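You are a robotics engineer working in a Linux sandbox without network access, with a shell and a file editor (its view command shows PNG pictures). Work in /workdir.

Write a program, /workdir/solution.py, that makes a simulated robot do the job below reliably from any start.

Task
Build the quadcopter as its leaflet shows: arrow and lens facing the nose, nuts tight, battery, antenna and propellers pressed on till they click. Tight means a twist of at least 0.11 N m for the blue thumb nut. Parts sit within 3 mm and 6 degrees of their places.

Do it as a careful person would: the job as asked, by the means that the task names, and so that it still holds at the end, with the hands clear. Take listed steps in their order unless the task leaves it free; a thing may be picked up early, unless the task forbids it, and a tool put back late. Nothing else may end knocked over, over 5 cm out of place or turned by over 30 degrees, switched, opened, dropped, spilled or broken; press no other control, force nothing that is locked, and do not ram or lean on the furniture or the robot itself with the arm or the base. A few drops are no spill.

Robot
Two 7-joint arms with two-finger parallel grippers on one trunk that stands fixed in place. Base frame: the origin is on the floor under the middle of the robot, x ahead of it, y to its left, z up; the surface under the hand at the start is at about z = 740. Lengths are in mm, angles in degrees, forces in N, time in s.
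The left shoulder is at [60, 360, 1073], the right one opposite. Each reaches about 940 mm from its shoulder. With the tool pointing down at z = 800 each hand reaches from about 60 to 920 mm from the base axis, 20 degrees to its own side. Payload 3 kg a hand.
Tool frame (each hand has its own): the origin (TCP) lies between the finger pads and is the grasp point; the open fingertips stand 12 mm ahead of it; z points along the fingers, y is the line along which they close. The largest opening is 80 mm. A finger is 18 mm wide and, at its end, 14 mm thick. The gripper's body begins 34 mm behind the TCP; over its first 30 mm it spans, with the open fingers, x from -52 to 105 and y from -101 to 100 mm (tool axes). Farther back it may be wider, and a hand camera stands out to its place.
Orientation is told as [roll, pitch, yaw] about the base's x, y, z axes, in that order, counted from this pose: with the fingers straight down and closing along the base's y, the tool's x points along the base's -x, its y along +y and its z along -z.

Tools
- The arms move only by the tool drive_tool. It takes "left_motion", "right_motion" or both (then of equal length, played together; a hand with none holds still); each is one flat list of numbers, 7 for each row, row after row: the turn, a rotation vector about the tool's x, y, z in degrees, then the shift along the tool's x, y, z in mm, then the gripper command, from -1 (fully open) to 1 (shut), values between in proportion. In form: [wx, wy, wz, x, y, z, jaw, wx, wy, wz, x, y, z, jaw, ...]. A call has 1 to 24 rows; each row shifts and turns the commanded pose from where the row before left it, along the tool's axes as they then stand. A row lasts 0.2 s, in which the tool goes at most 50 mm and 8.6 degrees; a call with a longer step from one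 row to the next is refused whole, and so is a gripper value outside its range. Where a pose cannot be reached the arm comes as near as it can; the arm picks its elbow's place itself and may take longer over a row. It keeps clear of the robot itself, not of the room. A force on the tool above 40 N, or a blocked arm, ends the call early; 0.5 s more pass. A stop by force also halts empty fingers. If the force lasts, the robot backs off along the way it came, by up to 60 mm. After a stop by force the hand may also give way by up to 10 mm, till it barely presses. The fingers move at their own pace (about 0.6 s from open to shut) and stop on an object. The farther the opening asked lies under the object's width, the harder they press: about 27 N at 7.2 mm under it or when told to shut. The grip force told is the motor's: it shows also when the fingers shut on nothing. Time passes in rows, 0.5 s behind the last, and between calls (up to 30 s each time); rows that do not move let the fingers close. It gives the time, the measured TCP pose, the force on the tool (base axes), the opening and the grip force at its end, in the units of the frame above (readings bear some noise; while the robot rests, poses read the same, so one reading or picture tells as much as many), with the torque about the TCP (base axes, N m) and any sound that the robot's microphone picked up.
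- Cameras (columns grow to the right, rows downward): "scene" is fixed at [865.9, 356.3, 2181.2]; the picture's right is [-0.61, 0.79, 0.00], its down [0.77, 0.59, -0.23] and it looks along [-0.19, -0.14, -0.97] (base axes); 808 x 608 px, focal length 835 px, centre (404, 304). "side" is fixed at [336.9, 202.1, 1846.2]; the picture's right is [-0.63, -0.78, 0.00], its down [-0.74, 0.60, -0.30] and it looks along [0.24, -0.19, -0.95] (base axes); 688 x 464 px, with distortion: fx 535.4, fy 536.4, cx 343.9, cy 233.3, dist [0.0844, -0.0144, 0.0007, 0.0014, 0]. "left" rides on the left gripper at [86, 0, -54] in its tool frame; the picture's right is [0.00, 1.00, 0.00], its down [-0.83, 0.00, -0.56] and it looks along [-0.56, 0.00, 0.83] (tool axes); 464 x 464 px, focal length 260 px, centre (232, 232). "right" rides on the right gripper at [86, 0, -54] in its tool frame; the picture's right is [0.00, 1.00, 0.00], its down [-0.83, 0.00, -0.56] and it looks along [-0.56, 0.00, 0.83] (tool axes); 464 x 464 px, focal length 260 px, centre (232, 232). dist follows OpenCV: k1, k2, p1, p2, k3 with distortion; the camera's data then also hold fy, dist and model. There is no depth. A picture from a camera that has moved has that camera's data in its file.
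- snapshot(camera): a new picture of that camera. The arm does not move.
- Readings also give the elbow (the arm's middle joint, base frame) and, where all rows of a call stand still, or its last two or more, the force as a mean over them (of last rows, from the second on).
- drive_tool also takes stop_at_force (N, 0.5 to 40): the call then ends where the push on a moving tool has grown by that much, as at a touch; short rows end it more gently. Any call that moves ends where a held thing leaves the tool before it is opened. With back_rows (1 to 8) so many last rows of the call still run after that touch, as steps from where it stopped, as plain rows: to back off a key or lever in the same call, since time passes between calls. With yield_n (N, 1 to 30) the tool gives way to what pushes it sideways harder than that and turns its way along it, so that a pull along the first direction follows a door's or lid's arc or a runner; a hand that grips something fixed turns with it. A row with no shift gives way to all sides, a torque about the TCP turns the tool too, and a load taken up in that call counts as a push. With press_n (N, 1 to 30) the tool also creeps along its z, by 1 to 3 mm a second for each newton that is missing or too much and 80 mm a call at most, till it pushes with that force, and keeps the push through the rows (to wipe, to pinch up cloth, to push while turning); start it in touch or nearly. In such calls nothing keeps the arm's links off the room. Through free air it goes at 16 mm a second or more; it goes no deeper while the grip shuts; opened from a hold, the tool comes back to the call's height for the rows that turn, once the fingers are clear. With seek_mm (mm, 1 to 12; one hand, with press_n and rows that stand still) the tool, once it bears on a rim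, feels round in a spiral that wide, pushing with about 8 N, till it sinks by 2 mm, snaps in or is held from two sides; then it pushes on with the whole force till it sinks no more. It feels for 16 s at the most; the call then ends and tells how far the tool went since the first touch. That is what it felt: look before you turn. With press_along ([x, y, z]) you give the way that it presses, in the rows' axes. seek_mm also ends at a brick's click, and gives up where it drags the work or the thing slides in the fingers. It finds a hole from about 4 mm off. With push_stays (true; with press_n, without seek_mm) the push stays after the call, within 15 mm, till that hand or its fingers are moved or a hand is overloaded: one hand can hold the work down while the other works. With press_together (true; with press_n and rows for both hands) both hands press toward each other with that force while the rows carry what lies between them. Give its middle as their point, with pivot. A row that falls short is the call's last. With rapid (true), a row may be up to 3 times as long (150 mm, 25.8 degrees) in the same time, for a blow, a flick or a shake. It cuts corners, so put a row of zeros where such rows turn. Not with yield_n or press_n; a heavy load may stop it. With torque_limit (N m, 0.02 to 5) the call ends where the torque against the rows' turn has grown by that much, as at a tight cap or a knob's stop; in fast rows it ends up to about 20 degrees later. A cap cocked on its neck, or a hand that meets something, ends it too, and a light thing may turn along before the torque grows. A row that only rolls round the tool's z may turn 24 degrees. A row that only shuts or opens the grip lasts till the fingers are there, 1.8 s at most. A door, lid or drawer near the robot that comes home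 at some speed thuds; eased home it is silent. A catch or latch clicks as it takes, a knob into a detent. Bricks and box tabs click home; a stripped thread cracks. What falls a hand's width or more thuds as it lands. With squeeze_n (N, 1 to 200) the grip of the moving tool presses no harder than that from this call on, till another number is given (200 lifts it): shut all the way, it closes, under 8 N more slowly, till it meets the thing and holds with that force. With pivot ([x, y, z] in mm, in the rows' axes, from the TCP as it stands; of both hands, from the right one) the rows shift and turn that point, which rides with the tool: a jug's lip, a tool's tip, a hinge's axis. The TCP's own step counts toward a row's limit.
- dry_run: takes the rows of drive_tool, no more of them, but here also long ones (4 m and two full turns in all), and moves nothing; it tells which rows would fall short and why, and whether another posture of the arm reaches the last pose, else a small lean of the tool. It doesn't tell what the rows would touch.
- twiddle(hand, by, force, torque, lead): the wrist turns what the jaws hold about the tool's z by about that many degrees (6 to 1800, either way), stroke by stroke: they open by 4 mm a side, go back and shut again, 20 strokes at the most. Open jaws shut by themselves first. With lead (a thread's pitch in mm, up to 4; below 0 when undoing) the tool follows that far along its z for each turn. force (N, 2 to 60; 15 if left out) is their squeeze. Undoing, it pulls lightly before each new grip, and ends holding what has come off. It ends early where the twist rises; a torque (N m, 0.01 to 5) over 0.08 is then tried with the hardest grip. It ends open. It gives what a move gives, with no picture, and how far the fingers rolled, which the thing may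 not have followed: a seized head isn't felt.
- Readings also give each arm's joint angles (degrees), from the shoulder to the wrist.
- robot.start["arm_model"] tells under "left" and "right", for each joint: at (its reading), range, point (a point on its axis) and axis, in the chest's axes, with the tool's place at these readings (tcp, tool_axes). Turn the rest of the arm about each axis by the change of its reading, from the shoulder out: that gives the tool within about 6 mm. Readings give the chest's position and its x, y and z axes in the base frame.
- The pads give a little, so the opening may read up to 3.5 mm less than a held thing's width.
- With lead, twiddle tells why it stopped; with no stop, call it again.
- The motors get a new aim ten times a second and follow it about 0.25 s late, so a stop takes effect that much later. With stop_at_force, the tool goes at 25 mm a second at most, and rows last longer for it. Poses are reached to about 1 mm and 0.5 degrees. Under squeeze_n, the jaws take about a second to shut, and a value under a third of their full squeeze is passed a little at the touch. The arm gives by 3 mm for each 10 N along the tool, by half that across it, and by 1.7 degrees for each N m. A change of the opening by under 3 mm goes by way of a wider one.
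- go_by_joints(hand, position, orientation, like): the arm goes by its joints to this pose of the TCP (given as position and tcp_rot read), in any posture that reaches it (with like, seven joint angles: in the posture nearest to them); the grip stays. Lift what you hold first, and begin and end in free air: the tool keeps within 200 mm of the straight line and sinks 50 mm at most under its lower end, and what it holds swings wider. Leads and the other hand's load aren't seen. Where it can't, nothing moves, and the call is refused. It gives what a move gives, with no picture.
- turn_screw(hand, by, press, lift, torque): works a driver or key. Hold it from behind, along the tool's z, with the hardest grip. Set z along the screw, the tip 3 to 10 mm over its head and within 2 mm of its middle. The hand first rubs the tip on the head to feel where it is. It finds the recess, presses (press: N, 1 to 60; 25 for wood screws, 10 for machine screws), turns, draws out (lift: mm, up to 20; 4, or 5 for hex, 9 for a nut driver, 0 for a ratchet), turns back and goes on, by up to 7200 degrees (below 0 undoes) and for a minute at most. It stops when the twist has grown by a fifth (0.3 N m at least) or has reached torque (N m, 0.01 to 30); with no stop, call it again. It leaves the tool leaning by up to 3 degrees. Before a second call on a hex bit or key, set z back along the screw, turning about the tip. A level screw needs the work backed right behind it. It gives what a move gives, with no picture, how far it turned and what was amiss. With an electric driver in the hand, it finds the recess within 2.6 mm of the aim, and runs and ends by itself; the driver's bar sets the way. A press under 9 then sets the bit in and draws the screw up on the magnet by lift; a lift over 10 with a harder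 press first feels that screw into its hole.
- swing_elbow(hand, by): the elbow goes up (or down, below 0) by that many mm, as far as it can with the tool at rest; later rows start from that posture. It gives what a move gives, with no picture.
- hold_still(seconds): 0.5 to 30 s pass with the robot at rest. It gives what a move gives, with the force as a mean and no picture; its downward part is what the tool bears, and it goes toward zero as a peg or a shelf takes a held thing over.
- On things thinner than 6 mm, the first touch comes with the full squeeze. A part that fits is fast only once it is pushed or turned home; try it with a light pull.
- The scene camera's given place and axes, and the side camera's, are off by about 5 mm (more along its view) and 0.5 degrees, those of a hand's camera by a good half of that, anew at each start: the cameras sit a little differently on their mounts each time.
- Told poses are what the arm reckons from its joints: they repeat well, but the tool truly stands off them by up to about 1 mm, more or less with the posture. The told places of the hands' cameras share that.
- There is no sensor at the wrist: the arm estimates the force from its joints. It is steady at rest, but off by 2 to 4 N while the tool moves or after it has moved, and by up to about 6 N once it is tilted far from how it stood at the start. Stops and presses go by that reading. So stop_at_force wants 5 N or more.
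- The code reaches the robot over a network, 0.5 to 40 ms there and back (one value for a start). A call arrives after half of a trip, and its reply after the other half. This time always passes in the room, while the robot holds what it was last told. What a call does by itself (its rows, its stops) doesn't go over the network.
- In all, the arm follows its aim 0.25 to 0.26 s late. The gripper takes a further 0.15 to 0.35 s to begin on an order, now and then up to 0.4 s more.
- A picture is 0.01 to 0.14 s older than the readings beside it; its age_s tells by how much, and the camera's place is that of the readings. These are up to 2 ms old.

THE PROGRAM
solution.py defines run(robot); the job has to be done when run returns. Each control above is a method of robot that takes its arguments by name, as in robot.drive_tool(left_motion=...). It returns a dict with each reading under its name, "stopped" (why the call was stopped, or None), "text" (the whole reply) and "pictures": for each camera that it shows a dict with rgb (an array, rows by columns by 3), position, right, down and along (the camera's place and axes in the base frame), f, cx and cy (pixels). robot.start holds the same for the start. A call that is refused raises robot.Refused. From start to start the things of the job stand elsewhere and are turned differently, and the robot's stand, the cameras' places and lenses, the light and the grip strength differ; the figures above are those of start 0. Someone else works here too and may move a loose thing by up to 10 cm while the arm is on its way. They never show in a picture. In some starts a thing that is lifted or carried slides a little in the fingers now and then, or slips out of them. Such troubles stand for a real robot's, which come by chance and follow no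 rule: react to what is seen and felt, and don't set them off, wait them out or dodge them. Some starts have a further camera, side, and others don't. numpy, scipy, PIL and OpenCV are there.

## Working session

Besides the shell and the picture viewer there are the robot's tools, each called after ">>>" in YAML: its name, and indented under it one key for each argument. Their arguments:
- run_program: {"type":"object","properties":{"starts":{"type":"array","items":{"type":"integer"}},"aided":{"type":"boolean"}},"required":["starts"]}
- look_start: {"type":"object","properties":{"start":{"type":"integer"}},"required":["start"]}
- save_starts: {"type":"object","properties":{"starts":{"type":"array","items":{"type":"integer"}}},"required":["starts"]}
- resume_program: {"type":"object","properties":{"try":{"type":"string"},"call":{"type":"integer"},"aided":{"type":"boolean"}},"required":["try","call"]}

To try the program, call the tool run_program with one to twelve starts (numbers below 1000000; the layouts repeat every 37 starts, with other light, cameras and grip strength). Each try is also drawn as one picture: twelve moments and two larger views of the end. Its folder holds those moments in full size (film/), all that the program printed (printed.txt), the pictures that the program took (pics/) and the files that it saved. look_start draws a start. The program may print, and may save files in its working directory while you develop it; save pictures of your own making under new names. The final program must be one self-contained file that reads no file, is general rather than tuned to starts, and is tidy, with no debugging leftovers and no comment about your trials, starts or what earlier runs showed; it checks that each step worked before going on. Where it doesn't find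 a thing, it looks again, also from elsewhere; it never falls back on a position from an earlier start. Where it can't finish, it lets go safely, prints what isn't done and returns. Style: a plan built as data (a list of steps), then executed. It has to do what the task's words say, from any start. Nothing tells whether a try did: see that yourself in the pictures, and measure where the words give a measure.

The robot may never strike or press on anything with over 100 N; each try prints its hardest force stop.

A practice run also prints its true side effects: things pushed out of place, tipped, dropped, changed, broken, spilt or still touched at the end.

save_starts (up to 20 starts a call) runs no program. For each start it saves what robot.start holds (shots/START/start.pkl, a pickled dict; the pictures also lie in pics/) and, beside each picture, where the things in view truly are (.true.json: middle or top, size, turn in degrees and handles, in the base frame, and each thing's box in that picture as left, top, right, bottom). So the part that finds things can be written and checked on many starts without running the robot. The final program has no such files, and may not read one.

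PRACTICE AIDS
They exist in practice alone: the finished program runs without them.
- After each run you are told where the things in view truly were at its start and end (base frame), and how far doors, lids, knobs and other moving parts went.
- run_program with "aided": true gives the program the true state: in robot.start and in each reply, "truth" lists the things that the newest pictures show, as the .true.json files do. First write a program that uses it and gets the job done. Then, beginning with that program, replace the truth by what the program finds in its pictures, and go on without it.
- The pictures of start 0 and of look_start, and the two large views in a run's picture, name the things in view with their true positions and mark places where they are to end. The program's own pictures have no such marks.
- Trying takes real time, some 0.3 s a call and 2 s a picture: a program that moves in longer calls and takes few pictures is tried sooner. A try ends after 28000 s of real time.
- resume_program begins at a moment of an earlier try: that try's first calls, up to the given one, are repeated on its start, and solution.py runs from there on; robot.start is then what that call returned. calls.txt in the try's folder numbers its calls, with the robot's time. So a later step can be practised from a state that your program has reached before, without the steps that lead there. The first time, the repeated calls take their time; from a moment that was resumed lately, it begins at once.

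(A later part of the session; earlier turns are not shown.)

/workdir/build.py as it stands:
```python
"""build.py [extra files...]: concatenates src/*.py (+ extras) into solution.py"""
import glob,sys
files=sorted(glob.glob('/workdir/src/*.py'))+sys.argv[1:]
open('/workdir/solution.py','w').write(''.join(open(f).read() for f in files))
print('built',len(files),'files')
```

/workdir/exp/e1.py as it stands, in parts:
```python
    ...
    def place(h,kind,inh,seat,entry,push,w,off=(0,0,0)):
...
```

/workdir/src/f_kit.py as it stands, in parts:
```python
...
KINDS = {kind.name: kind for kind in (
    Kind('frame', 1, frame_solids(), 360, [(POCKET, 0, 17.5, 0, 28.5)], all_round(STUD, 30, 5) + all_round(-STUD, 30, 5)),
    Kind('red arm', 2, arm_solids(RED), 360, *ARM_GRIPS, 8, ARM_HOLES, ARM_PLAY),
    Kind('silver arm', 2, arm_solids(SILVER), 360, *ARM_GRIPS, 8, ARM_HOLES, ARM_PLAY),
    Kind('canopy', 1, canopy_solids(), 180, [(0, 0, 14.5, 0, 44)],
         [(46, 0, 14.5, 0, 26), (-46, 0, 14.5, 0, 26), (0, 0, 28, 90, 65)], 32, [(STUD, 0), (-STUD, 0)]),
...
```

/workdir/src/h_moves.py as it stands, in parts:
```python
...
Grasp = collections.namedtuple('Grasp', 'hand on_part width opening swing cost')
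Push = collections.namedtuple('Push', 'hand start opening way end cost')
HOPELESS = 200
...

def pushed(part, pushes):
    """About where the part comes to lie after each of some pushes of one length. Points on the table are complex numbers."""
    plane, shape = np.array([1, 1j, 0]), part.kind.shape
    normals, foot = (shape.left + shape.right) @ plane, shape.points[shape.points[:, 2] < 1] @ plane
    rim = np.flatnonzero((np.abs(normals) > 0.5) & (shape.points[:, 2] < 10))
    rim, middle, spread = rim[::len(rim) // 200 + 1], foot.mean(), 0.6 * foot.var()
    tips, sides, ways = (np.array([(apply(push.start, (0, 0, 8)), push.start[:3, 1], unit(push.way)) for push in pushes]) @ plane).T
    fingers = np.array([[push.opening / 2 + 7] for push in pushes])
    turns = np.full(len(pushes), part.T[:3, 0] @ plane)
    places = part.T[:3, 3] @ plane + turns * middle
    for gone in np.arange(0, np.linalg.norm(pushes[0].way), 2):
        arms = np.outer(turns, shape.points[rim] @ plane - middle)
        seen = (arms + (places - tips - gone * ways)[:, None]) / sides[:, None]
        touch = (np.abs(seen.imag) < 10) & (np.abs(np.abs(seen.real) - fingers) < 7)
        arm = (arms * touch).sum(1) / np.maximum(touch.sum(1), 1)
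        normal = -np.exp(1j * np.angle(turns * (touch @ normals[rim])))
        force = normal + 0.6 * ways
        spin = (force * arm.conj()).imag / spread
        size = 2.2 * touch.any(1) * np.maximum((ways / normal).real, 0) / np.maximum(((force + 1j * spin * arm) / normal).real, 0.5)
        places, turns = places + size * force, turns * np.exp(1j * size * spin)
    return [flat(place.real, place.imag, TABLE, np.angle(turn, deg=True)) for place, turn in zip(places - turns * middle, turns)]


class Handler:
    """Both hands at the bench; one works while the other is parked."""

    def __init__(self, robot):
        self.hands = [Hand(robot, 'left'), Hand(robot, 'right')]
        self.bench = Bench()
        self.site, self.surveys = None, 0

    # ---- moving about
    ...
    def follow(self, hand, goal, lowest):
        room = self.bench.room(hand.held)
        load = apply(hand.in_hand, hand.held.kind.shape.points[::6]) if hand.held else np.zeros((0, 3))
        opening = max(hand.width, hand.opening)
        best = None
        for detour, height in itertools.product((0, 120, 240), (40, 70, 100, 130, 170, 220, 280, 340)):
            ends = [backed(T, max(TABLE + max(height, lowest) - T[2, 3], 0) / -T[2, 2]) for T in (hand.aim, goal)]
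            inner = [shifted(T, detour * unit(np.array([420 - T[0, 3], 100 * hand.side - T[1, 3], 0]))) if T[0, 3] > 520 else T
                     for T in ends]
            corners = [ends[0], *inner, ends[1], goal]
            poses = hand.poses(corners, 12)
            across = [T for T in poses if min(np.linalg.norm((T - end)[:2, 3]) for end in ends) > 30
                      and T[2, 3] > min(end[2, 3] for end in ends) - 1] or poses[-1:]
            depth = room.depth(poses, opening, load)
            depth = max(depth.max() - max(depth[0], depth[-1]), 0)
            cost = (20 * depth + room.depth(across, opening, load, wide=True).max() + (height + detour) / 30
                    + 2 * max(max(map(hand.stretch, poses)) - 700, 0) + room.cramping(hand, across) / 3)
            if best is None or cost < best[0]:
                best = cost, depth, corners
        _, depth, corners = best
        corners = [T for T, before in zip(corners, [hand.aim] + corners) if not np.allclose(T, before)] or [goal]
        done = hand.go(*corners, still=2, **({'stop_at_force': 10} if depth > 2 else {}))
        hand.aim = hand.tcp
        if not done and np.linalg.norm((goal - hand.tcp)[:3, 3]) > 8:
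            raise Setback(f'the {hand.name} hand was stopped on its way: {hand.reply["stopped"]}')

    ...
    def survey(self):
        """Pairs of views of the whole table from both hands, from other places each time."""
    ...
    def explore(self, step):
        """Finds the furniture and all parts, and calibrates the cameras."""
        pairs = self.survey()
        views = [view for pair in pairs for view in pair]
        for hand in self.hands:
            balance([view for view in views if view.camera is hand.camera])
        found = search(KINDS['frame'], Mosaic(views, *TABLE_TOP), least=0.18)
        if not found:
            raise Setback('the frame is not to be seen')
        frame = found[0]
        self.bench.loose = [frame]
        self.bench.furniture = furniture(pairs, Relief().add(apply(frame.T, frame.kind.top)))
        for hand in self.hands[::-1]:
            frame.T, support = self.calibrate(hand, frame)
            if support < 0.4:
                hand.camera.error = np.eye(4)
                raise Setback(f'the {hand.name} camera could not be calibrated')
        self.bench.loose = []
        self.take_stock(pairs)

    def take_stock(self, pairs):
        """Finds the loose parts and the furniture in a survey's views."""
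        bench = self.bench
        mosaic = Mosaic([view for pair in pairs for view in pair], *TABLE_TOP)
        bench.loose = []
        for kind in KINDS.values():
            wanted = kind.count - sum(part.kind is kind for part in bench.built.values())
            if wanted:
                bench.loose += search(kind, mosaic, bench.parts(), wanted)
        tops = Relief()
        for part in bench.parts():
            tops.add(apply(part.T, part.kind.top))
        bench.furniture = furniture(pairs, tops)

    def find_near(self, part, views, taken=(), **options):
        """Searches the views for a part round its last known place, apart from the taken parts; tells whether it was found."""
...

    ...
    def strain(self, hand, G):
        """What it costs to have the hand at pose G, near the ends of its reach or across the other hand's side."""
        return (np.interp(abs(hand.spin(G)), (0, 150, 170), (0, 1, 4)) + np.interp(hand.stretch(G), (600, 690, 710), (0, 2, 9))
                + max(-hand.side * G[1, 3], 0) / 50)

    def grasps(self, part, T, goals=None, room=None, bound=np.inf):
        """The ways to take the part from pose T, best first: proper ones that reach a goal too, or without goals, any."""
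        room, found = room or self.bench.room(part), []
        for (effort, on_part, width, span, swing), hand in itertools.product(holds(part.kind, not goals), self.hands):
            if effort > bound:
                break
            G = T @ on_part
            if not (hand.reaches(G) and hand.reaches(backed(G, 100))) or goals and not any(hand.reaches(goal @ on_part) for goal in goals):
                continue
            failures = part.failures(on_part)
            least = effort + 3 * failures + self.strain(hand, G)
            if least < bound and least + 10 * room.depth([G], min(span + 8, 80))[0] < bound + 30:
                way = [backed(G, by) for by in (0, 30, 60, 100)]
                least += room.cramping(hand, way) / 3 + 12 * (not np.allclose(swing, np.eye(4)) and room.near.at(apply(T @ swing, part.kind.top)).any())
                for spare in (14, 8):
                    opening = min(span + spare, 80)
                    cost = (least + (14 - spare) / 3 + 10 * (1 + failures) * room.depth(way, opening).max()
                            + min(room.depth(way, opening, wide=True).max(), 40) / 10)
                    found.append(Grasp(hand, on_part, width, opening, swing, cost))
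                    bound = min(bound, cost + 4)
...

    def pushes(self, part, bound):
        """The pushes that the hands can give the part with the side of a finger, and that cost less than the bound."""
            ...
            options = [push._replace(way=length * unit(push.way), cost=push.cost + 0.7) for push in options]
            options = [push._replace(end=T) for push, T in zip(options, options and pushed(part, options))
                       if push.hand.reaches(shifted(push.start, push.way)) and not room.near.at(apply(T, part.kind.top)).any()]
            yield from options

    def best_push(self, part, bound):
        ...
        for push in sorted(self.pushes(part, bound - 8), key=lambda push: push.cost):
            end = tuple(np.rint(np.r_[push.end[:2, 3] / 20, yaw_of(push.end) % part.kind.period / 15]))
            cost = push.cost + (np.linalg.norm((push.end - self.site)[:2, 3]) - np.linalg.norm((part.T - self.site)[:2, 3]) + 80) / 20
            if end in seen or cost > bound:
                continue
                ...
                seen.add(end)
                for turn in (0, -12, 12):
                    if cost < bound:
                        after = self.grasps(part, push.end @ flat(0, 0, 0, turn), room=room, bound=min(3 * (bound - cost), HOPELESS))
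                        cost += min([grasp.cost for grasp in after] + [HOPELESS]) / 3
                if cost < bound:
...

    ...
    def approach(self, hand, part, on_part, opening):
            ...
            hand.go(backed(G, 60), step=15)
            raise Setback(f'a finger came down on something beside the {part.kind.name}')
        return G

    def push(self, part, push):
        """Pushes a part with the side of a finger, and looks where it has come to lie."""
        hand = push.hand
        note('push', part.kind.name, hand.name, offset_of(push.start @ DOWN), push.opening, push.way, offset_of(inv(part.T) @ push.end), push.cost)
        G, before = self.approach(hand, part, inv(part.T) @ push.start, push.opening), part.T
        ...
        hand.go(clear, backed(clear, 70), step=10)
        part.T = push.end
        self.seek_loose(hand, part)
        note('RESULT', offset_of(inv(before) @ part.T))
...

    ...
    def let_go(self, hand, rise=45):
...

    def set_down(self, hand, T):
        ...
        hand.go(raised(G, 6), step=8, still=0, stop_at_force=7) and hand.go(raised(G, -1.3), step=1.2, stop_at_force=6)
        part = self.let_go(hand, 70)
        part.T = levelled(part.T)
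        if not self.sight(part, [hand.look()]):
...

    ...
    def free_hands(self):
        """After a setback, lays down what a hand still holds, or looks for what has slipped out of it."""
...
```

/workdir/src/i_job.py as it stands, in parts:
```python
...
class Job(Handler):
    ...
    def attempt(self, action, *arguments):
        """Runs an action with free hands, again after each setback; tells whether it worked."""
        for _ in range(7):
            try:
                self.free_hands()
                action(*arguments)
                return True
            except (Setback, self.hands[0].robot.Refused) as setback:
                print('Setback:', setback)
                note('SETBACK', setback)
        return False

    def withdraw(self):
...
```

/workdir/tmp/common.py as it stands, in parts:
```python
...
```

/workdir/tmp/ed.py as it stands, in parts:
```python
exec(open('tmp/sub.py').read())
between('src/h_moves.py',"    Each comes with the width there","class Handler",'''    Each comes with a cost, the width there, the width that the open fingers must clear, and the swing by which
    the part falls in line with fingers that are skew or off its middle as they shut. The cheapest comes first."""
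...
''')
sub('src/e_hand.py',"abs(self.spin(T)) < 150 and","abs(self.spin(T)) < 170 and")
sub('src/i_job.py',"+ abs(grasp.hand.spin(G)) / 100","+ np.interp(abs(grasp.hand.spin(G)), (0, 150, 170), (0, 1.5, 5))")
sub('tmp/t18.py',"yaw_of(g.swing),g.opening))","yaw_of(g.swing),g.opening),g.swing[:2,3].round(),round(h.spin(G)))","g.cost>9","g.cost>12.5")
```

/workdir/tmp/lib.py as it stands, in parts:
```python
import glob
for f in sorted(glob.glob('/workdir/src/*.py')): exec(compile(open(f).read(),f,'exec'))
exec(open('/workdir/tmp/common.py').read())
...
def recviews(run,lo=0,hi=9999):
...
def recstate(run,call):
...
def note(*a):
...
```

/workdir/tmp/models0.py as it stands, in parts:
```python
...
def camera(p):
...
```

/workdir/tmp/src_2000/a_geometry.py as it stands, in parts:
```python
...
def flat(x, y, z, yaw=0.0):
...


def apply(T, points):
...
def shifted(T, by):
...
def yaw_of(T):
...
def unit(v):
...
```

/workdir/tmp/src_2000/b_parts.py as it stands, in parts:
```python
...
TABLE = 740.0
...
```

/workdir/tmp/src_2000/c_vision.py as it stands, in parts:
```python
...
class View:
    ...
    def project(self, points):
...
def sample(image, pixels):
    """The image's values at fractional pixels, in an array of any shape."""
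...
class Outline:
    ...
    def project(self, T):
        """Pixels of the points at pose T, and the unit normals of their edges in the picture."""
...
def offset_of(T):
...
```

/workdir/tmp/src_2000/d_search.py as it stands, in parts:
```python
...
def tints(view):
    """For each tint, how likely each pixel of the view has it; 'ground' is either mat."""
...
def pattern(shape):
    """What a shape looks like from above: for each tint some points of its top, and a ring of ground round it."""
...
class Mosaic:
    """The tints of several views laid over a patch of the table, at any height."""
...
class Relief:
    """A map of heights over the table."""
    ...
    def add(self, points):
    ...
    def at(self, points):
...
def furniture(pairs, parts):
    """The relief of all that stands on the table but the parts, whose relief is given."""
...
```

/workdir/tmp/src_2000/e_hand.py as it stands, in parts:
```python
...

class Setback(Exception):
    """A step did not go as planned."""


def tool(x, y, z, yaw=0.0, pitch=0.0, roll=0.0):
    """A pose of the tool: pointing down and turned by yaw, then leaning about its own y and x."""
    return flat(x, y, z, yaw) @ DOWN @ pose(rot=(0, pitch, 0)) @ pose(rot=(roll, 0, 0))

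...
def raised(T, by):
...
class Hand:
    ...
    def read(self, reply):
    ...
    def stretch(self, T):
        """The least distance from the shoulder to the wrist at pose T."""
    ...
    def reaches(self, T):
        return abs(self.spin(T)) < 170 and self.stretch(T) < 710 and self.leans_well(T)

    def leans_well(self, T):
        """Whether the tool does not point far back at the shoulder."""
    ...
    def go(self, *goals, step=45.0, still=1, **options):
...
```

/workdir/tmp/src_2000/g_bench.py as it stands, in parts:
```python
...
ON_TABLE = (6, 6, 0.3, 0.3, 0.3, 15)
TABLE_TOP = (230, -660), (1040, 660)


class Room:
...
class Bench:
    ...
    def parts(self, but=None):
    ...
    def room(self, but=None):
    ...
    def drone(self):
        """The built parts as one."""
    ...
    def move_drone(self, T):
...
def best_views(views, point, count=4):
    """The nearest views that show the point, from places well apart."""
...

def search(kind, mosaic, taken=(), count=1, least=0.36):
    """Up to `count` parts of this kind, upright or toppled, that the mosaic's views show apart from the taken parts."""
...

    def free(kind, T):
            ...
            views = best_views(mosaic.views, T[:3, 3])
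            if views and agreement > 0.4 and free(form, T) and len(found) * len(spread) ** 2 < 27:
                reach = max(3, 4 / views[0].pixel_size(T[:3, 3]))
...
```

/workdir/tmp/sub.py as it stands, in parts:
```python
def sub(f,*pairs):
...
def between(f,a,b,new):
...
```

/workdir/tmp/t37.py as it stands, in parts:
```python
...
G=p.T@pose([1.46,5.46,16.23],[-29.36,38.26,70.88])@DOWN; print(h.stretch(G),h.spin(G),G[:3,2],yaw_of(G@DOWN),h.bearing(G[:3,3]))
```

```bash
cd /workdir && ls runs/036_start25 | head -20 && grep -n "battery" -A7 runs/036_start25/log.txt | cut -c1-200 | sed -n 1,50p; head -c 600 runs/036_start25/calls.txt; grep -rn "def sample" -A6 src/
```

```text
calls.txt
film
film.png
log.txt
pics
printed.txt
solution.py
state_132.pkl
state_39.pkl
state_82.pkl
state_99.pkl
views.pkl
9:[39 54s] search battery True 1 [(0.51, array([ 934., -316.])), (0.16, array([ 897., -287.]))]
10-[39 54s] search orange propeller True 1 [(0.8, array([ 477., -371.])), (0.66, array([ 604., -157.]))]
11-[39 54s] search green propeller True 1 [(0.79, array([ 641., -311.])), (0.71, array([ 448., -218.])), (0.18, array([ 660., -349.]))]
12-[39 54s] search flight controller True 1 [(0.79, array([568., 139.])), (0.17, array([355., 662.]))]
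13-[39 54s] search antenna True 1 [(0.72, array([ 598., -407.])), (0.21, array([ 597., -649.]))]
14-[39 54s] search nut True 1 [(0.82, array([ 718., -491.])), (0.74, array([ 731., -185.])), (0.25, array([410., 598.]))]
15-[39 54s] search camera True 1 [(0.7, array([ 475., -512.])), (0.43, array([390., 582.]))]
16-[39 54s] SAVED explore
--
59:[99 164s] STEP shift battery [ 933.72 -316.14]
60:[99 164s] push battery right [ 840.45 -302.38 755.5 9.16 -13.08 69.58] 80 [18.79 -6.84 0. ] [-0.43 -0.9 0. 0. 0. -1.63] 62.14
61:[102 175s] sight battery [ 0.72 0.76 -0.03 -0.08 0.01 0.54] 0.80 0.80
62:[104 177s] sight battery [-0.04 0.21 0.34 -0.07 0.03 -0.06] 0.85 0.93
63-[106 180s] down [ 0.17 -0.08 -0.84 -0.01 0.13 -0.09] [-1.1 -0.4 0.3] None
64-[107 182s] pushed [17.84 -6.69 0.67] [-0.7 0.6 0.3] None
65:[110 188s] search battery True 1 [(0.7, array([ 935., -316.])), (0.19, array([ 900., -285.]))]
66-[110 188s] RESULT [-1.3 -2.09 -0.32 0.15 -0.04 -1.93]
67:[110 188s] shift battery right [ 1.46 5.46 16.23 -29.36 38.26 70.88] -15.00 32.51
68:[113 203s] sight battery [0.46 0.8 0.16 0. 0.01 0.14] 0.80 0.80
69:[115 204s] sight battery [0.15 0.02 0.19 0.01 0. 0.04] 0.83 0.88
70-[117 207s] down [ -0.7 -2.9 -16.29 -0.57 -0.3 0.2 ] [-0.3 -0.6 0.2] None
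71:[118 209s] SETBACK a finger came down on something beside the battery
72:[118 209s] shift battery right [ 1.46 5.46 16.23 -29.36 38.26 70.88] -15.00 35.21
73:[120 214s] sight battery [-0.24 -0.33 -0.16 -0.03 -0. -0.05] 0.79 0.79
74:[122 216s] sight battery [ 0.37 0.24 0.45 -0.01 -0. -0.02] 0.82 0.87
75-[124 218s] down [ -0.2 -2.33 -16.54 -0.31 -0.14 0.42] [ 0.5 -0.8 0. ] None
76:[125 220s] SETBACK a finger came down on something beside the battery
77:[125 220s] shift battery right [ 1.46 5.46 16.23 -29.36 38.26 70.88] -15.00 38.13
78:[127 224s] sight battery [-0.34 0.01 -0.45 0.03 0. 0.06] 0.79 0.79
79:[129 226s] sight battery [ 0.21 0.03 0.14 0.01 0.01 -0.02] 0.83 0.89
80-[131 229s] down [ -0.25 -2.33 -16.46 -0.67 -0.21 0.11] [-0.7 -0.3 1.1] None
81:[132 230s] SETBACK a finger came down on something beside the battery
82:[132 230s] SAVED battery
83-[132 230s] END 61.26 357.84
1 1.4 s drive_tool
2 3.7 s drive_tool
3 3.8 s snapshot
4 3.8 s snapshot
5 5.2 s drive_tool
6 5.2 s snapshot
7 5.2 s snapshot
8 7.8 s drive_tool
9 7.8 s snapshot
10 7.9 s snapshot
11 9.2 s drive_tool
12 9.3 s snapshot
13 9.3 s snapshot
14 11.3 s drive_tool
15 11.3 s snapshot
16 11.4 s snapshot
17 12.7 s drive_tool
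18 12.8 s snapshot
19 12.8 s snapshot
20 15.1 s drive_tool
21 15.1 s snapshot
22 15.2 s snapshot
23 16.5 s drive_tool
24 16.6 s snapshot
25 16.6 s snapshot
26 29.1 s drive_tool
27 32.0 s drive_tool
28 32.0 s snapshot
29 35.2 s drive_tool
30 35.3 s snapshot
31 38.5 s drive_tool
32 38.6src/c_vision.py:73:def sample(image, pixels):
src/c_vision.py-74-    """The image's values at fractional pixels, in an array of any shape."""
src/c_vision.py-75-    maps = np.clip(pixels, -1e4, 1e4).astype(np.float32).reshape(-1, 2)
src/c_vision.py-76-    count = len(maps)
src/c_vision.py-77-    maps = np.vstack([maps, np.zeros((1024 - count % 1024, 2), np.float32)]).reshape(-1, 1024, 2)
src/c_vision.py-78-    values = cv2.remap(image, maps, None, cv2.INTER_LINEAR, borderMode=cv2.BORDER_REPLICATE)
src/c_vision.py-79-    return values.reshape(-1, *image.shape[2:])[:count].reshape(pixels.shape[:-1] + image.shape[2:])
```

```bash
cd /workdir && cat > tmp/t38.py <<'EOF'
exec(open('/workdir/tmp/lib.py').read())
st=recstate('036_start25',132); h=st['hands'][1]; print(h['reply']['right_joint angles']); print(st['start']['arm_model']['right']['range']); print(h['reply']['text'][-400:])
EOF
python tmp/t38.py
```

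```text
[-42.5, 87.4, 62.1, 72.1, -63.3, 20.5, -199.7]
[[-164.0, 164.0], [-99.0, 99.0], [-164.0, 164.0], [6.0, 174.0], [-164.0, 164.0], [-33.0, 179.0], [-209.0, 119.0]]
t_contact_force: [-0.2, 0.2, 0.6]
right_wrist_torque: [-0.05, -0.01, -0.04]
right_gripper_width: 76.0
right_gripper_force: 0.1
right_joint angles: [-42.5, 87.4, 62.1, 72.1, -63.3, 20.5, -199.7]
right_elbow: [342.8, -521.0, 1048.9]
right joints allow a turn about the tool's z of: [360.0, -10.0]
chest position: [0.0, 0.0, 1073.1]
chest axes: [[1.0, -0.0001, 0.0], [0.0001, 1.0, 0.0], [0.0, 0.0, 1.0]]
```

```bash
cd /workdir && cp -r src tmp/src_2020 && cat > tmp/ed1.py <<'EOF'
exec(open('/workdir/tmp/sub.py').read())
sub('src/e_hand.py',
"        return abs(self.spin(T)) < 170 and self.stretch(T) < 710 and self.leans_well(T)",
"        return abs(self.spin(T)) < 130 - 40 * T[2, 2] and self.stretch(T) < 710 and self.leans_well(T)",
'''class Setback(Exception):
    """A step did not go as planned."""
''','''class Setback(Exception):
    """A step did not go as planned."""


class Blocked(Setback):
    """A hand or its load has met something that was not known to be there."""
''')
between('src/h_moves.py','def pushed(part, pushes):','class Handler:','''def pushed(part, pushes, friction):
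    """About where the part comes to lie after each of some pushes of one length. Points on the table are complex numbers."""
    plane, shape = np.array([1, 1j, 0]), part.kind.shape
    normals, foot = (shape.left + shape.right) @ plane, shape.points[shape.points[:, 2] < 1] @ plane
    rim = np.flatnonzero((np.abs(normals) > 0.5) & (shape.points[:, 2] < 10))
    rim, middle, spread = rim[::len(rim) // 200 + 1], foot.mean(), 2 * foot.var()
    tips, sides, ways = (np.array([(apply(push.start, (0, 0, 8)), push.start[:3, 1], unit(push.way)) for push in pushes]) @ plane).T
    fingers = np.array([[push.opening / 2 + 7] for push in pushes])
    turns = np.full(len(pushes), part.T[:3, 0] @ plane)
    places = part.T[:3, 3] @ plane + turns * middle
    for gone in np.arange(0, np.linalg.norm(pushes[0].way), 2):
        arms = np.outer(turns, shape.points[rim] @ plane - middle)
        seen = (arms + (places - tips - gone * ways)[:, None]) / sides[:, None]
        touch = (np.abs(seen.imag) < 9) & (np.abs(np.abs(seen.real) - fingers) < 7)
        arm = (arms * touch).sum(1) / np.maximum(touch.sum(1), 1)
        normal = -np.exp(1j * np.angle(turns * (touch @ normals[rim])))
        sticking = ways - 1j * arm * (ways * arm.conj()).imag / (spread + np.abs(arm) ** 2)
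        force = normal * np.exp(1j * np.clip(np.angle(sticking / normal), -friction, friction))
        spin = (force * arm.conj()).imag / spread
        size = 2.1 * touch.any(1) * np.maximum((ways / normal).real, 0) / np.maximum(((force + 1j * spin * arm) / normal).real, 0.5)
        places, turns = places + size * force, turns * np.exp(1j * size * spin)
    return [flat(place.real, place.imag, TABLE, np.angle(turn, deg=True)) for place, turn in zip(places - turns * middle, turns)]


''')
sub('src/h_moves.py',
"'hand start opening way end cost')","'hand start opening way ends cost')",
"least = effort + 3 * failures + self.strain(hand, G)","least = effort + 8 * failures + self.strain(hand, G)",
'''            options = [push._replace(end=T) for push, T in zip(options, options and pushed(part, options))
                       if push.hand.reaches(shifted(push.start, push.way)) and not room.near.at(apply(T, part.kind.top)).any()]
            yield from options
''','''            outcomes = zip(*[options and pushed(part, options, friction) for friction in (0.7, 0.4, 1.1)])
            options = [push._replace(ends=ends) for push, ends in zip(options, outcomes)
                       if push.hand.reaches(shifted(push.start, push.way)) and not room.near.at(apply(ends[0], part.kind.top)).any()]
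            yield from (push for push in options if np.abs(offset_of(inv(part.T) @ push.ends[0])).max() > 8)
''',
'''            end = tuple(np.rint(np.r_[push.end[:2, 3] / 20, yaw_of(push.end) % part.kind.period / 15]))
            cost = push.cost + (np.linalg.norm((push.end - self.site)[:2, 3]) - np.linalg.norm((part.T - self.site)[:2, 3]) + 80) / 20
''','''            end = tuple(np.rint(np.r_[push.ends[0][:2, 3] / 20, yaw_of(push.ends[0]) % part.kind.period / 15]))
            away = max(T[0, 3] for T in push.ends) - part.T[0, 3]
            cost = push.cost + 4 + max(away / 20, away / 2 * (part.T[0, 3] > 800))
''',
'''                for turn in (0, -12, 12):
                    if cost < bound:
                        after = self.grasps(part, push.end @ flat(0, 0, 0, turn), room=room, bound=min(3 * (bound - cost), HOPELESS))
''','''                for T, turn in zip(push.ends, (0, -8, 8)):
                    if cost < bound:
                        after = self.grasps(part, T @ flat(0, 0, 0, turn), room=room, bound=min(3 * (bound - cost), HOPELESS))
''',
"offset_of(inv(part.T) @ push.end)","offset_of(inv(part.T) @ push.ends[0])",
"part.T = push.end\n","part.T = push.ends[0]\n",
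"            raise Setback(f'the {hand.name} hand was stopped on its way","            raise Blocked(f'the {hand.name} hand was stopped on its way",
"            raise Setback(f'a finger came down on something beside","            raise Blocked(f'a finger came down on something beside",
'''        part = self.let_go(hand, 70)
''','''        note('touch', offset_of(inv(T) @ hand.tcp @ hand.in_hand), hand.force, hand.reply['stopped'])
        if (hand.tcp - G)[2, 3] > 2.5:
            self.bench.furniture.add(apply(raised(T, 10), hand.held.kind.top))
            hand.go(raised(G, 60), step=12)
            raise Blocked(f'something lies where the {hand.held.kind.name} was to be laid')
        part = self.let_go(hand, 70)
''',
'''        mosaic = Mosaic([view for pair in pairs for view in pair], *TABLE_TOP)
        bench.loose = []
''','''        views = [view for pair in pairs for view in pair]
        if bench.built and self.find_near(drone := bench.drone(), best_views(views, self.site[:3, 3])):
            bench.move_drone(drone.T)
        mosaic, known, bench.loose = Mosaic(views, *TABLE_TOP), bench.loose, []
''',
'''        tops = Relief()
        for part in bench.parts():
''','''        for part, earlier in itertools.product(bench.loose, known):
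            if part.kind is earlier.kind and np.linalg.norm((part.T - earlier.T)[:2, 3]) < 8:
                part.T, part.failed = earlier.T, earlier.failed
        tops = Relief()
        for part in bench.parts():
''')
sub('src/i_job.py',
'''        for _ in range(7):
            try:
                self.free_hands()
                action(*arguments)
''','''        in_doubt = False
        for tries in range(7):
            try:
                self.free_hands()
                if in_doubt and self.site is not None:
                    self.take_stock(self.survey())
                action(*arguments)
''',
'''                note('SETBACK', setback)
''','''                note('SETBACK', setback)
                in_doubt = isinstance(setback, Blocked) or tries % 2 == 1
''')
sub('src/g_bench.py',
'''def search(kind,''','''def miscoloured(kind, T, views):
    """Whether the views show a motor or a propeller at pose T in the colour of the other sort."""
    return any(np.mean([sample(tints(view)[RIVALS[name]] - tints(view)[name], view.project(apply(T, points))) for view in views]) > 0.2
               for name, points in kind.pattern.items() if name in RIVALS and kind.count == 2)


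def search(kind,''',
"and free(form, T) and len(found)","and free(form, T) and not miscoloured(form, T, views) and len(found)",
"TABLE_TOP = (230, -660), (1040, 660)\n","TABLE_TOP = (230, -660), (1040, 660)\nRIVALS = {'red': 'white', 'white': 'red', 'orange': 'mint', 'mint': 'orange'}\n")
EOF
python tmp/ed1.py && sed -i 's/p\.end/p.ends[0]/g' tmp/t18.py tmp/t35.py && cat > tmp/t39.py <<'EOF'
exec(open('/workdir/tmp/lib.py').read())
for k in KINDS.values(): print(k.name,{n:len(p) for n,p in k.pattern.items()})
for run in ('036_start25','036_start3','036_start4','036_start5','036_start11','036_start14'):
    V=recviews(run,0,25); st=recstate(run,39); cams={h:st['hands'][i]['cam'] for i,h in enumerate(('left','right'))}
    for v in V.values(): v.camera.error,v.camera.gains=cams[v.h][1:]
    out=[]
    for k,T in st['loose']:
        if KINDS.get(k) and KINDS[k].count==2 and k!='nut':
            vs=best_views(list(V.values()),T[:3,3])
            out.append([k[:3]]+[round(float(np.mean([sample(tints(view)[RIVALS[name]] - tints(view)[name], view.project(apply(T, points))) for view in vs])),2) for name,points in KINDS[k].pattern.items() if name in RIVALS])
    print(run,out)
EOF
python tmp/t39.py; python tmp/t35.py 21 911 -319 14 934 -244 25 934 -316 16 899 197 11 919 -177 4 846 -487 4 859 404 3 812 -271 18 933 364
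```

```text
frame {'dark': 114, 'orange': 15, 'yellow': 5, 'ground': 36}
red arm {'dark': 46, 'red': 25, 'white': 9, 'ground': 27}
silver arm {'dark': 46, 'white': 26, 'ground': 27}
canopy {'mint': 78, 'ground': 27}
power board {'green': 72, 'ground': 28}
battery {'dark': 32, 'yellow': 20, 'ground': 22}
orange propeller {'orange': 43, 'white': 12, 'ground': 27}
green propeller {'mint': 43, 'white': 12, 'ground': 27}
flight controller {'blue': 35, 'white': 12, 'ground': 20}
antenna {'red': 18, 'ground': 16}
nut {'blue': 18, 'ground': 17}
camera {'dark': 13, 'white': 28, 'ground': 18}
036_start25 [['red', -0.82, -0.97], ['red', -0.85, -0.98], ['sil', -0.94], ['sil', -0.67], ['ora', -0.69, -0.63], ['ora', -0.73, -0.47], ['gre', -0.81, -0.9], ['gre', -0.83, -0.8]]
036_start3 [['red', -0.64, -0.96], ['red', -0.61, -0.98], ['sil', -0.54], ['sil', -0.91], ['ora', -0.75, -0.39], ['ora', -0.8, -0.25], ['gre', -0.86, -0.96], ['gre', -0.77, -0.93]]
036_start4 [['red', -0.75, -0.96], ['red', -0.82, -0.94], ['sil', -0.89], ['sil', -0.56], ['ora', -0.71, -0.77], ['ora', -0.81, -0.32], ['gre', -0.79, -0.79], ['gre', -0.75, -0.76]]
036_start5 [['red', -0.74, -0.97], ['red', -0.8, -0.98], ['sil', -0.85], ['sil', -0.61], ['ora', -0.7, -0.39], ['ora', -0.74, -0.23], ['gre', -0.82, -0.95], ['gre', -0.86, -0.96]]
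036_start11 [['red', -0.83, -0.98], ['red', -0.77, -0.97], ['sil', -0.69], ['sil', -0.43], ['ora', -0.72, -0.17], ['ora', -0.71, -0.36], ['gre', -0.84, -0.96], ['gre', -0.79, -0.92]]
036_start14 [['red', -0.63, -0.99], ['red', -0.76, -0.93], ['sil', -0.75], ['sil', -0.8], ['ora', -0.69, -0.29], ['ora', -0.75, -0.2], ['gre', -0.83, -0.98], ['gre', -0.74, -0.96]]
21 orange propeller [ 911. -319.  740.    0.    0.    1.]
   grasp 340
   no push
14 green propeller [ 934. -244.  740.    0.    0.  139.]
   grasp 39
   push 21 right lean 29 yaw 180 open 80 [ 896. -238.] [-43. -61.   0.] -> [ 918. -246.  740.   -0.   -0. -164.] 5.3s
   grasp 11
25 battery [ 934. -316.  740.    0.    0.  141.]
   grasp 201
   push 127 right lean 44 yaw 180 open 80 [ 936. -336.] [-43. -61.   0.] -> [ 904. -372.  740.    0.    0.  179.] 8.7s
   grasp 6
16 flight controller [ 899.  197.  740.   -0.   -0. -163.]
   grasp 61
   push 46 left lean 30 yaw -59 open 80 [882. 198.] [-50.   4.   0.] -> [ 868.  194.  740.   -0.   -0. -126.] 5.3s
   grasp 20
   push 14 left lean 30 yaw -69 open 80 [858. 189.] [-72.  19.   0.] -> [811. 197. 740.   0.   0. -82.] 11.0s
   grasp 4
11 camera [ 919. -177.  740.    0.    0.  -88.]
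   grasp 53
   no push
4 orange propeller [ 846. -487.  740.    0.    0.    7.]
   grasp 45
   push 43 right lean 15 yaw 29 open 80 [ 769. -432.] [ -3. -35.   0.] -> [ 846. -488.  740.    0.    0.   32.] 11.8s
   grasp 37
   no push
4 canopy [859. 404. 740.   0.   0. 177.]
   grasp 336
   push 21 left lean 30 yaw 9 open 80 [843. 318.] [-25.  25.   0.] -> [853. 413. 740.   0.   0. 169.] 25.0s
   grasp 13
3 green propeller [ 812. -271.  740.    0.    0.  162.]
   grasp 21
   push 12 right lean 15 yaw 20 open 0 [ 757. -228.] [-13. -48.   0.] -> [ 808. -273.  740.   -0.   -0. -160.] 17.4s
   grasp 5
18 canopy [933. 364. 740.   0.   0.  63.]
   grasp 986
   push 151 left lean 30 yaw -80 open 80 [839. 316.] [14. 14.  0.] -> [940. 372. 740.   0.   0.  63.] 8.4s
   grasp 1020
   push 162 left lean 15 yaw -130 open 80 [860. 401.] [ 15. -13.   0.] -> [947. 367. 740.   0.   0.  67.] 7.2s
   grasp 2387
   no push
```

```bash
cd /workdir && (sed "s#/workdir/src/#/workdir/tmp/src_2020/#" tmp/lib.py > tmp/libold.py; sed "s#tmp/lib.py#tmp/libold.py#; s/p\.ends\[0\]/p.end/g" tmp/t18.py > tmp/t18old.py; sed "s#t18.py#t18old.py#; s/p\.ends\[0\]/p.end/g" tmp/t35.py > tmp/t35old.py; python tmp/t35old.py 21 911 -319 11 919 -177 18 933 364 25 934 -316 4 846 -487) ; cat tmp/t26.py
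```

```text
21 orange propeller [ 911. -319.  740.    0.    0.    1.]
   grasp 100
   no push
11 camera [ 919. -177.  740.    0.    0.  -88.]
   grasp 37
   no push
18 canopy [933. 364. 740.   0.   0.  63.]
   grasp 18
   no push
25 battery [ 934. -316.  740.    0.    0.  141.]
   grasp 69
   push 67 right lean 44 yaw -150 open 80 [ 930. -320.] [ -4. -50.   0.] -> [ 939. -339.  740.   -0.   -0. -164.] 5.3s
   grasp 16
4 orange propeller [ 846. -487.  740.    0.    0.    7.]
   grasp 45
   push 29 right lean 30 yaw -19 open 80 [ 868. -414.] [  5. -19.   0.] -> [ 846. -488.  740.    0.    0.  -24.] 13.0s
   grasp 12
"t26.py WORLD x y: best any-way grasps of the part nearest x,y, drawn on the relief"
import sys; A=sys.argv[1:]; sys.argv=sys.argv[:1]
exec(open('/workdir/tmp/t18.py').read())
ims=[]
for w,x,y in zip(A[::3],A[1::3],A[2::3]):
    job=world(w); part=min(job.bench.loose,key=lambda p:np.linalg.norm(p.T[:2,3]-(float(x),float(y))))
    job.bench.loose=[p for p in job.bench.loose if list(KINDS).index(p.kind.name)>=5 or p is part]
    gs=job.grasps(part,part.T); g=gs[0]; room=job.bench.room(part); R=job.bench.furniture; H=R.heights
    print([(round(g.cost),round(tilt_of(part.T@g.on_part@DOWN)),round(yaw_of(g.swing))) for g in gs[:6]])
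    im=cv2.applyColorMap(np.clip(H*0.8,0,255).astype(np.uint8),cv2.COLORMAP_JET)[...,::-1].copy(); im[H==0]=255
    S=4; im=cv2.resize(im,None,fx=S,fy=S,interpolation=cv2.INTER_NEAREST)
    def px(p): return ((p[:,:2]-R.LOW)/R.CELL*S+S/2)[:,::-1].astype(int)
    for q in job.bench.loose:
        for p in px(apply(q.T,q.kind.top)): cv2.circle(im,tuple(p.tolist()),1,(0,160,0),-1)
    G=part.T@g.on_part
    for pts,rel in ((BODY_POINTS,room.far),(finger_points(g.opening),room.near)):
        P=apply(G,pts); d=rel.depth(P)
        for p,q in zip(px(P),d): cv2.circle(im,tuple(p.tolist()),2,(255,0,255) if q>0 else (0,0,0),-1)
    c=px(part.T[None,:3,3])[0]; ims.append(np.ascontiguousarray(im[c[1]-400:c[1]+150,c[0]-250:c[0]+250][::-1,::-1]))
show(ims,len(ims))
```

```bash
cd /workdir && cat > tmp/ed2.py <<'EOF'
exec(open('/workdir/tmp/sub.py').read())
sub('src/e_hand.py',"< 130 - 40 * T[2, 2] and","< 170 and")
sub('src/h_moves.py',
'''        return (np.interp(abs(hand.spin(G)), (0, 150, 170), (0, 1, 4)) + np.interp(hand.stretch(G), (600, 690, 710), (0, 2, 9))
                + max(-hand.side * G[1, 3], 0) / 50)
''','''        spin, stretch = np.interp(abs(hand.spin(G)), (0, 150, 170), (0, 1, 4)), np.interp(hand.stretch(G), (600, 690, 710), (0, 2, 9))
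        return spin + stretch + max(spin - 1, 0) * max(stretch - 2, 0) + max(-hand.side * G[1, 3], 0) / 50
''')
EOF
python tmp/ed2.py; (python tmp/t35.py 21 911 -319 14 934 -244 25 934 -316 16 899 197 > tmp/o1.txt &  python tmp/t35.py 11 919 -177 4 846 -487 4 859 404 3 812 -271 18 933 364 > tmp/o2.txt; wait); cat tmp/o1.txt tmp/o2.txt; python tmp/t26.py 21 911 -319 25 934 -316
```

```text
21 orange propeller [ 911. -319.  740.    0.    0.    1.]
   grasp 116
   no push
14 green propeller [ 934. -244.  740.    0.    0.  139.]
   grasp 39
   push 22 right lean 29 yaw 180 open 80 [ 896. -238.] [-43. -61.   0.] -> [ 918. -246.  740.   -0.   -0. -164.] 7.8s
   grasp 11
25 battery [ 934. -316.  740.    0.    0.  141.]
   grasp 74
   push 52 right lean 44 yaw -150 open 80 [ 920. -326.] [ -4. -50.   0.] -> [ 938. -331.  740.    0.    0.  156.] 6.4s
   grasp 31
   push 22 right lean 44 yaw 180 open 80 [ 933. -347.] [-43. -61.   0.] -> [ 911. -380.  740.   -0.   -0. -162.] 6.6s
   grasp 8
16 flight controller [ 899.  197.  740.   -0.   -0. -163.]
   grasp 61
   push 46 left lean 30 yaw -59 open 80 [882. 198.] [-50.   4.   0.] -> [ 868.  194.  740.   -0.   -0. -126.] 7.5s
   grasp 20
   push 14 left lean 30 yaw -69 open 80 [858. 189.] [-72.  19.   0.] -> [811. 197. 740.   0.   0. -82.] 15.6s
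   grasp 4
11 camera [ 919. -177.  740.    0.    0.  -88.]
   grasp 44
   no push
4 orange propeller [ 846. -487.  740.    0.    0.    7.]
   grasp 50
   push 44 right lean 30 yaw -19 open 80 [ 868. -414.] [  5. -19.   0.] -> [ 846. -489.  740.    0.    0.   -7.] 15.0s
   grasp 23
   no push
4 canopy [859. 404. 740.   0.   0. 177.]
   grasp 336
   push 21 left lean 30 yaw 9 open 80 [843. 318.] [-25.  25.   0.] -> [853. 413. 740.   0.   0. 169.] 31.5s
   grasp 13
3 green propeller [ 812. -271.  740.    0.    0.  162.]
   grasp 21
   push 12 right lean 15 yaw 20 open 0 [ 757. -228.] [-13. -48.   0.] -> [ 808. -273.  740.   -0.   -0. -160.] 17.9s
   grasp 5
18 canopy [933. 364. 740.   0.   0.  63.]
   grasp 25
   no push
[(116, 45, 60), (118, 45, 60), (243, 39, 60), (245, 39, 60), (329, 45, 30), (331, 45, 30)]
[(74, 45, -30), (76, 45, -30), (108, 45, -15), (110, 45, -15), (155, 39, -15), (157, 39, -15)]
```

View /workdir/tmp/sheet.png

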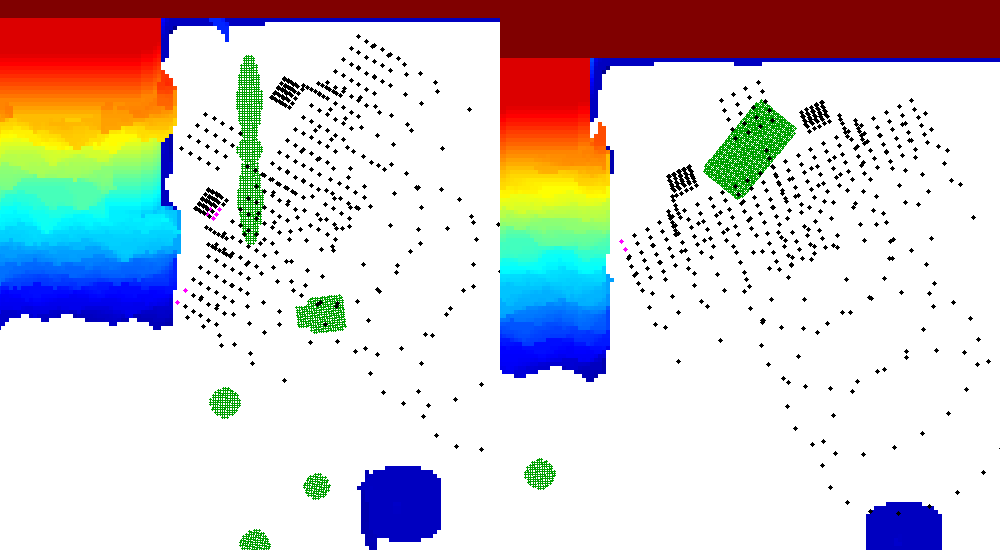

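```bash
cd /workdir && echo '{}' > exp/cfg.json && python build.py exp/dev.py exp/e8.py
```

```text
built 11 files
```

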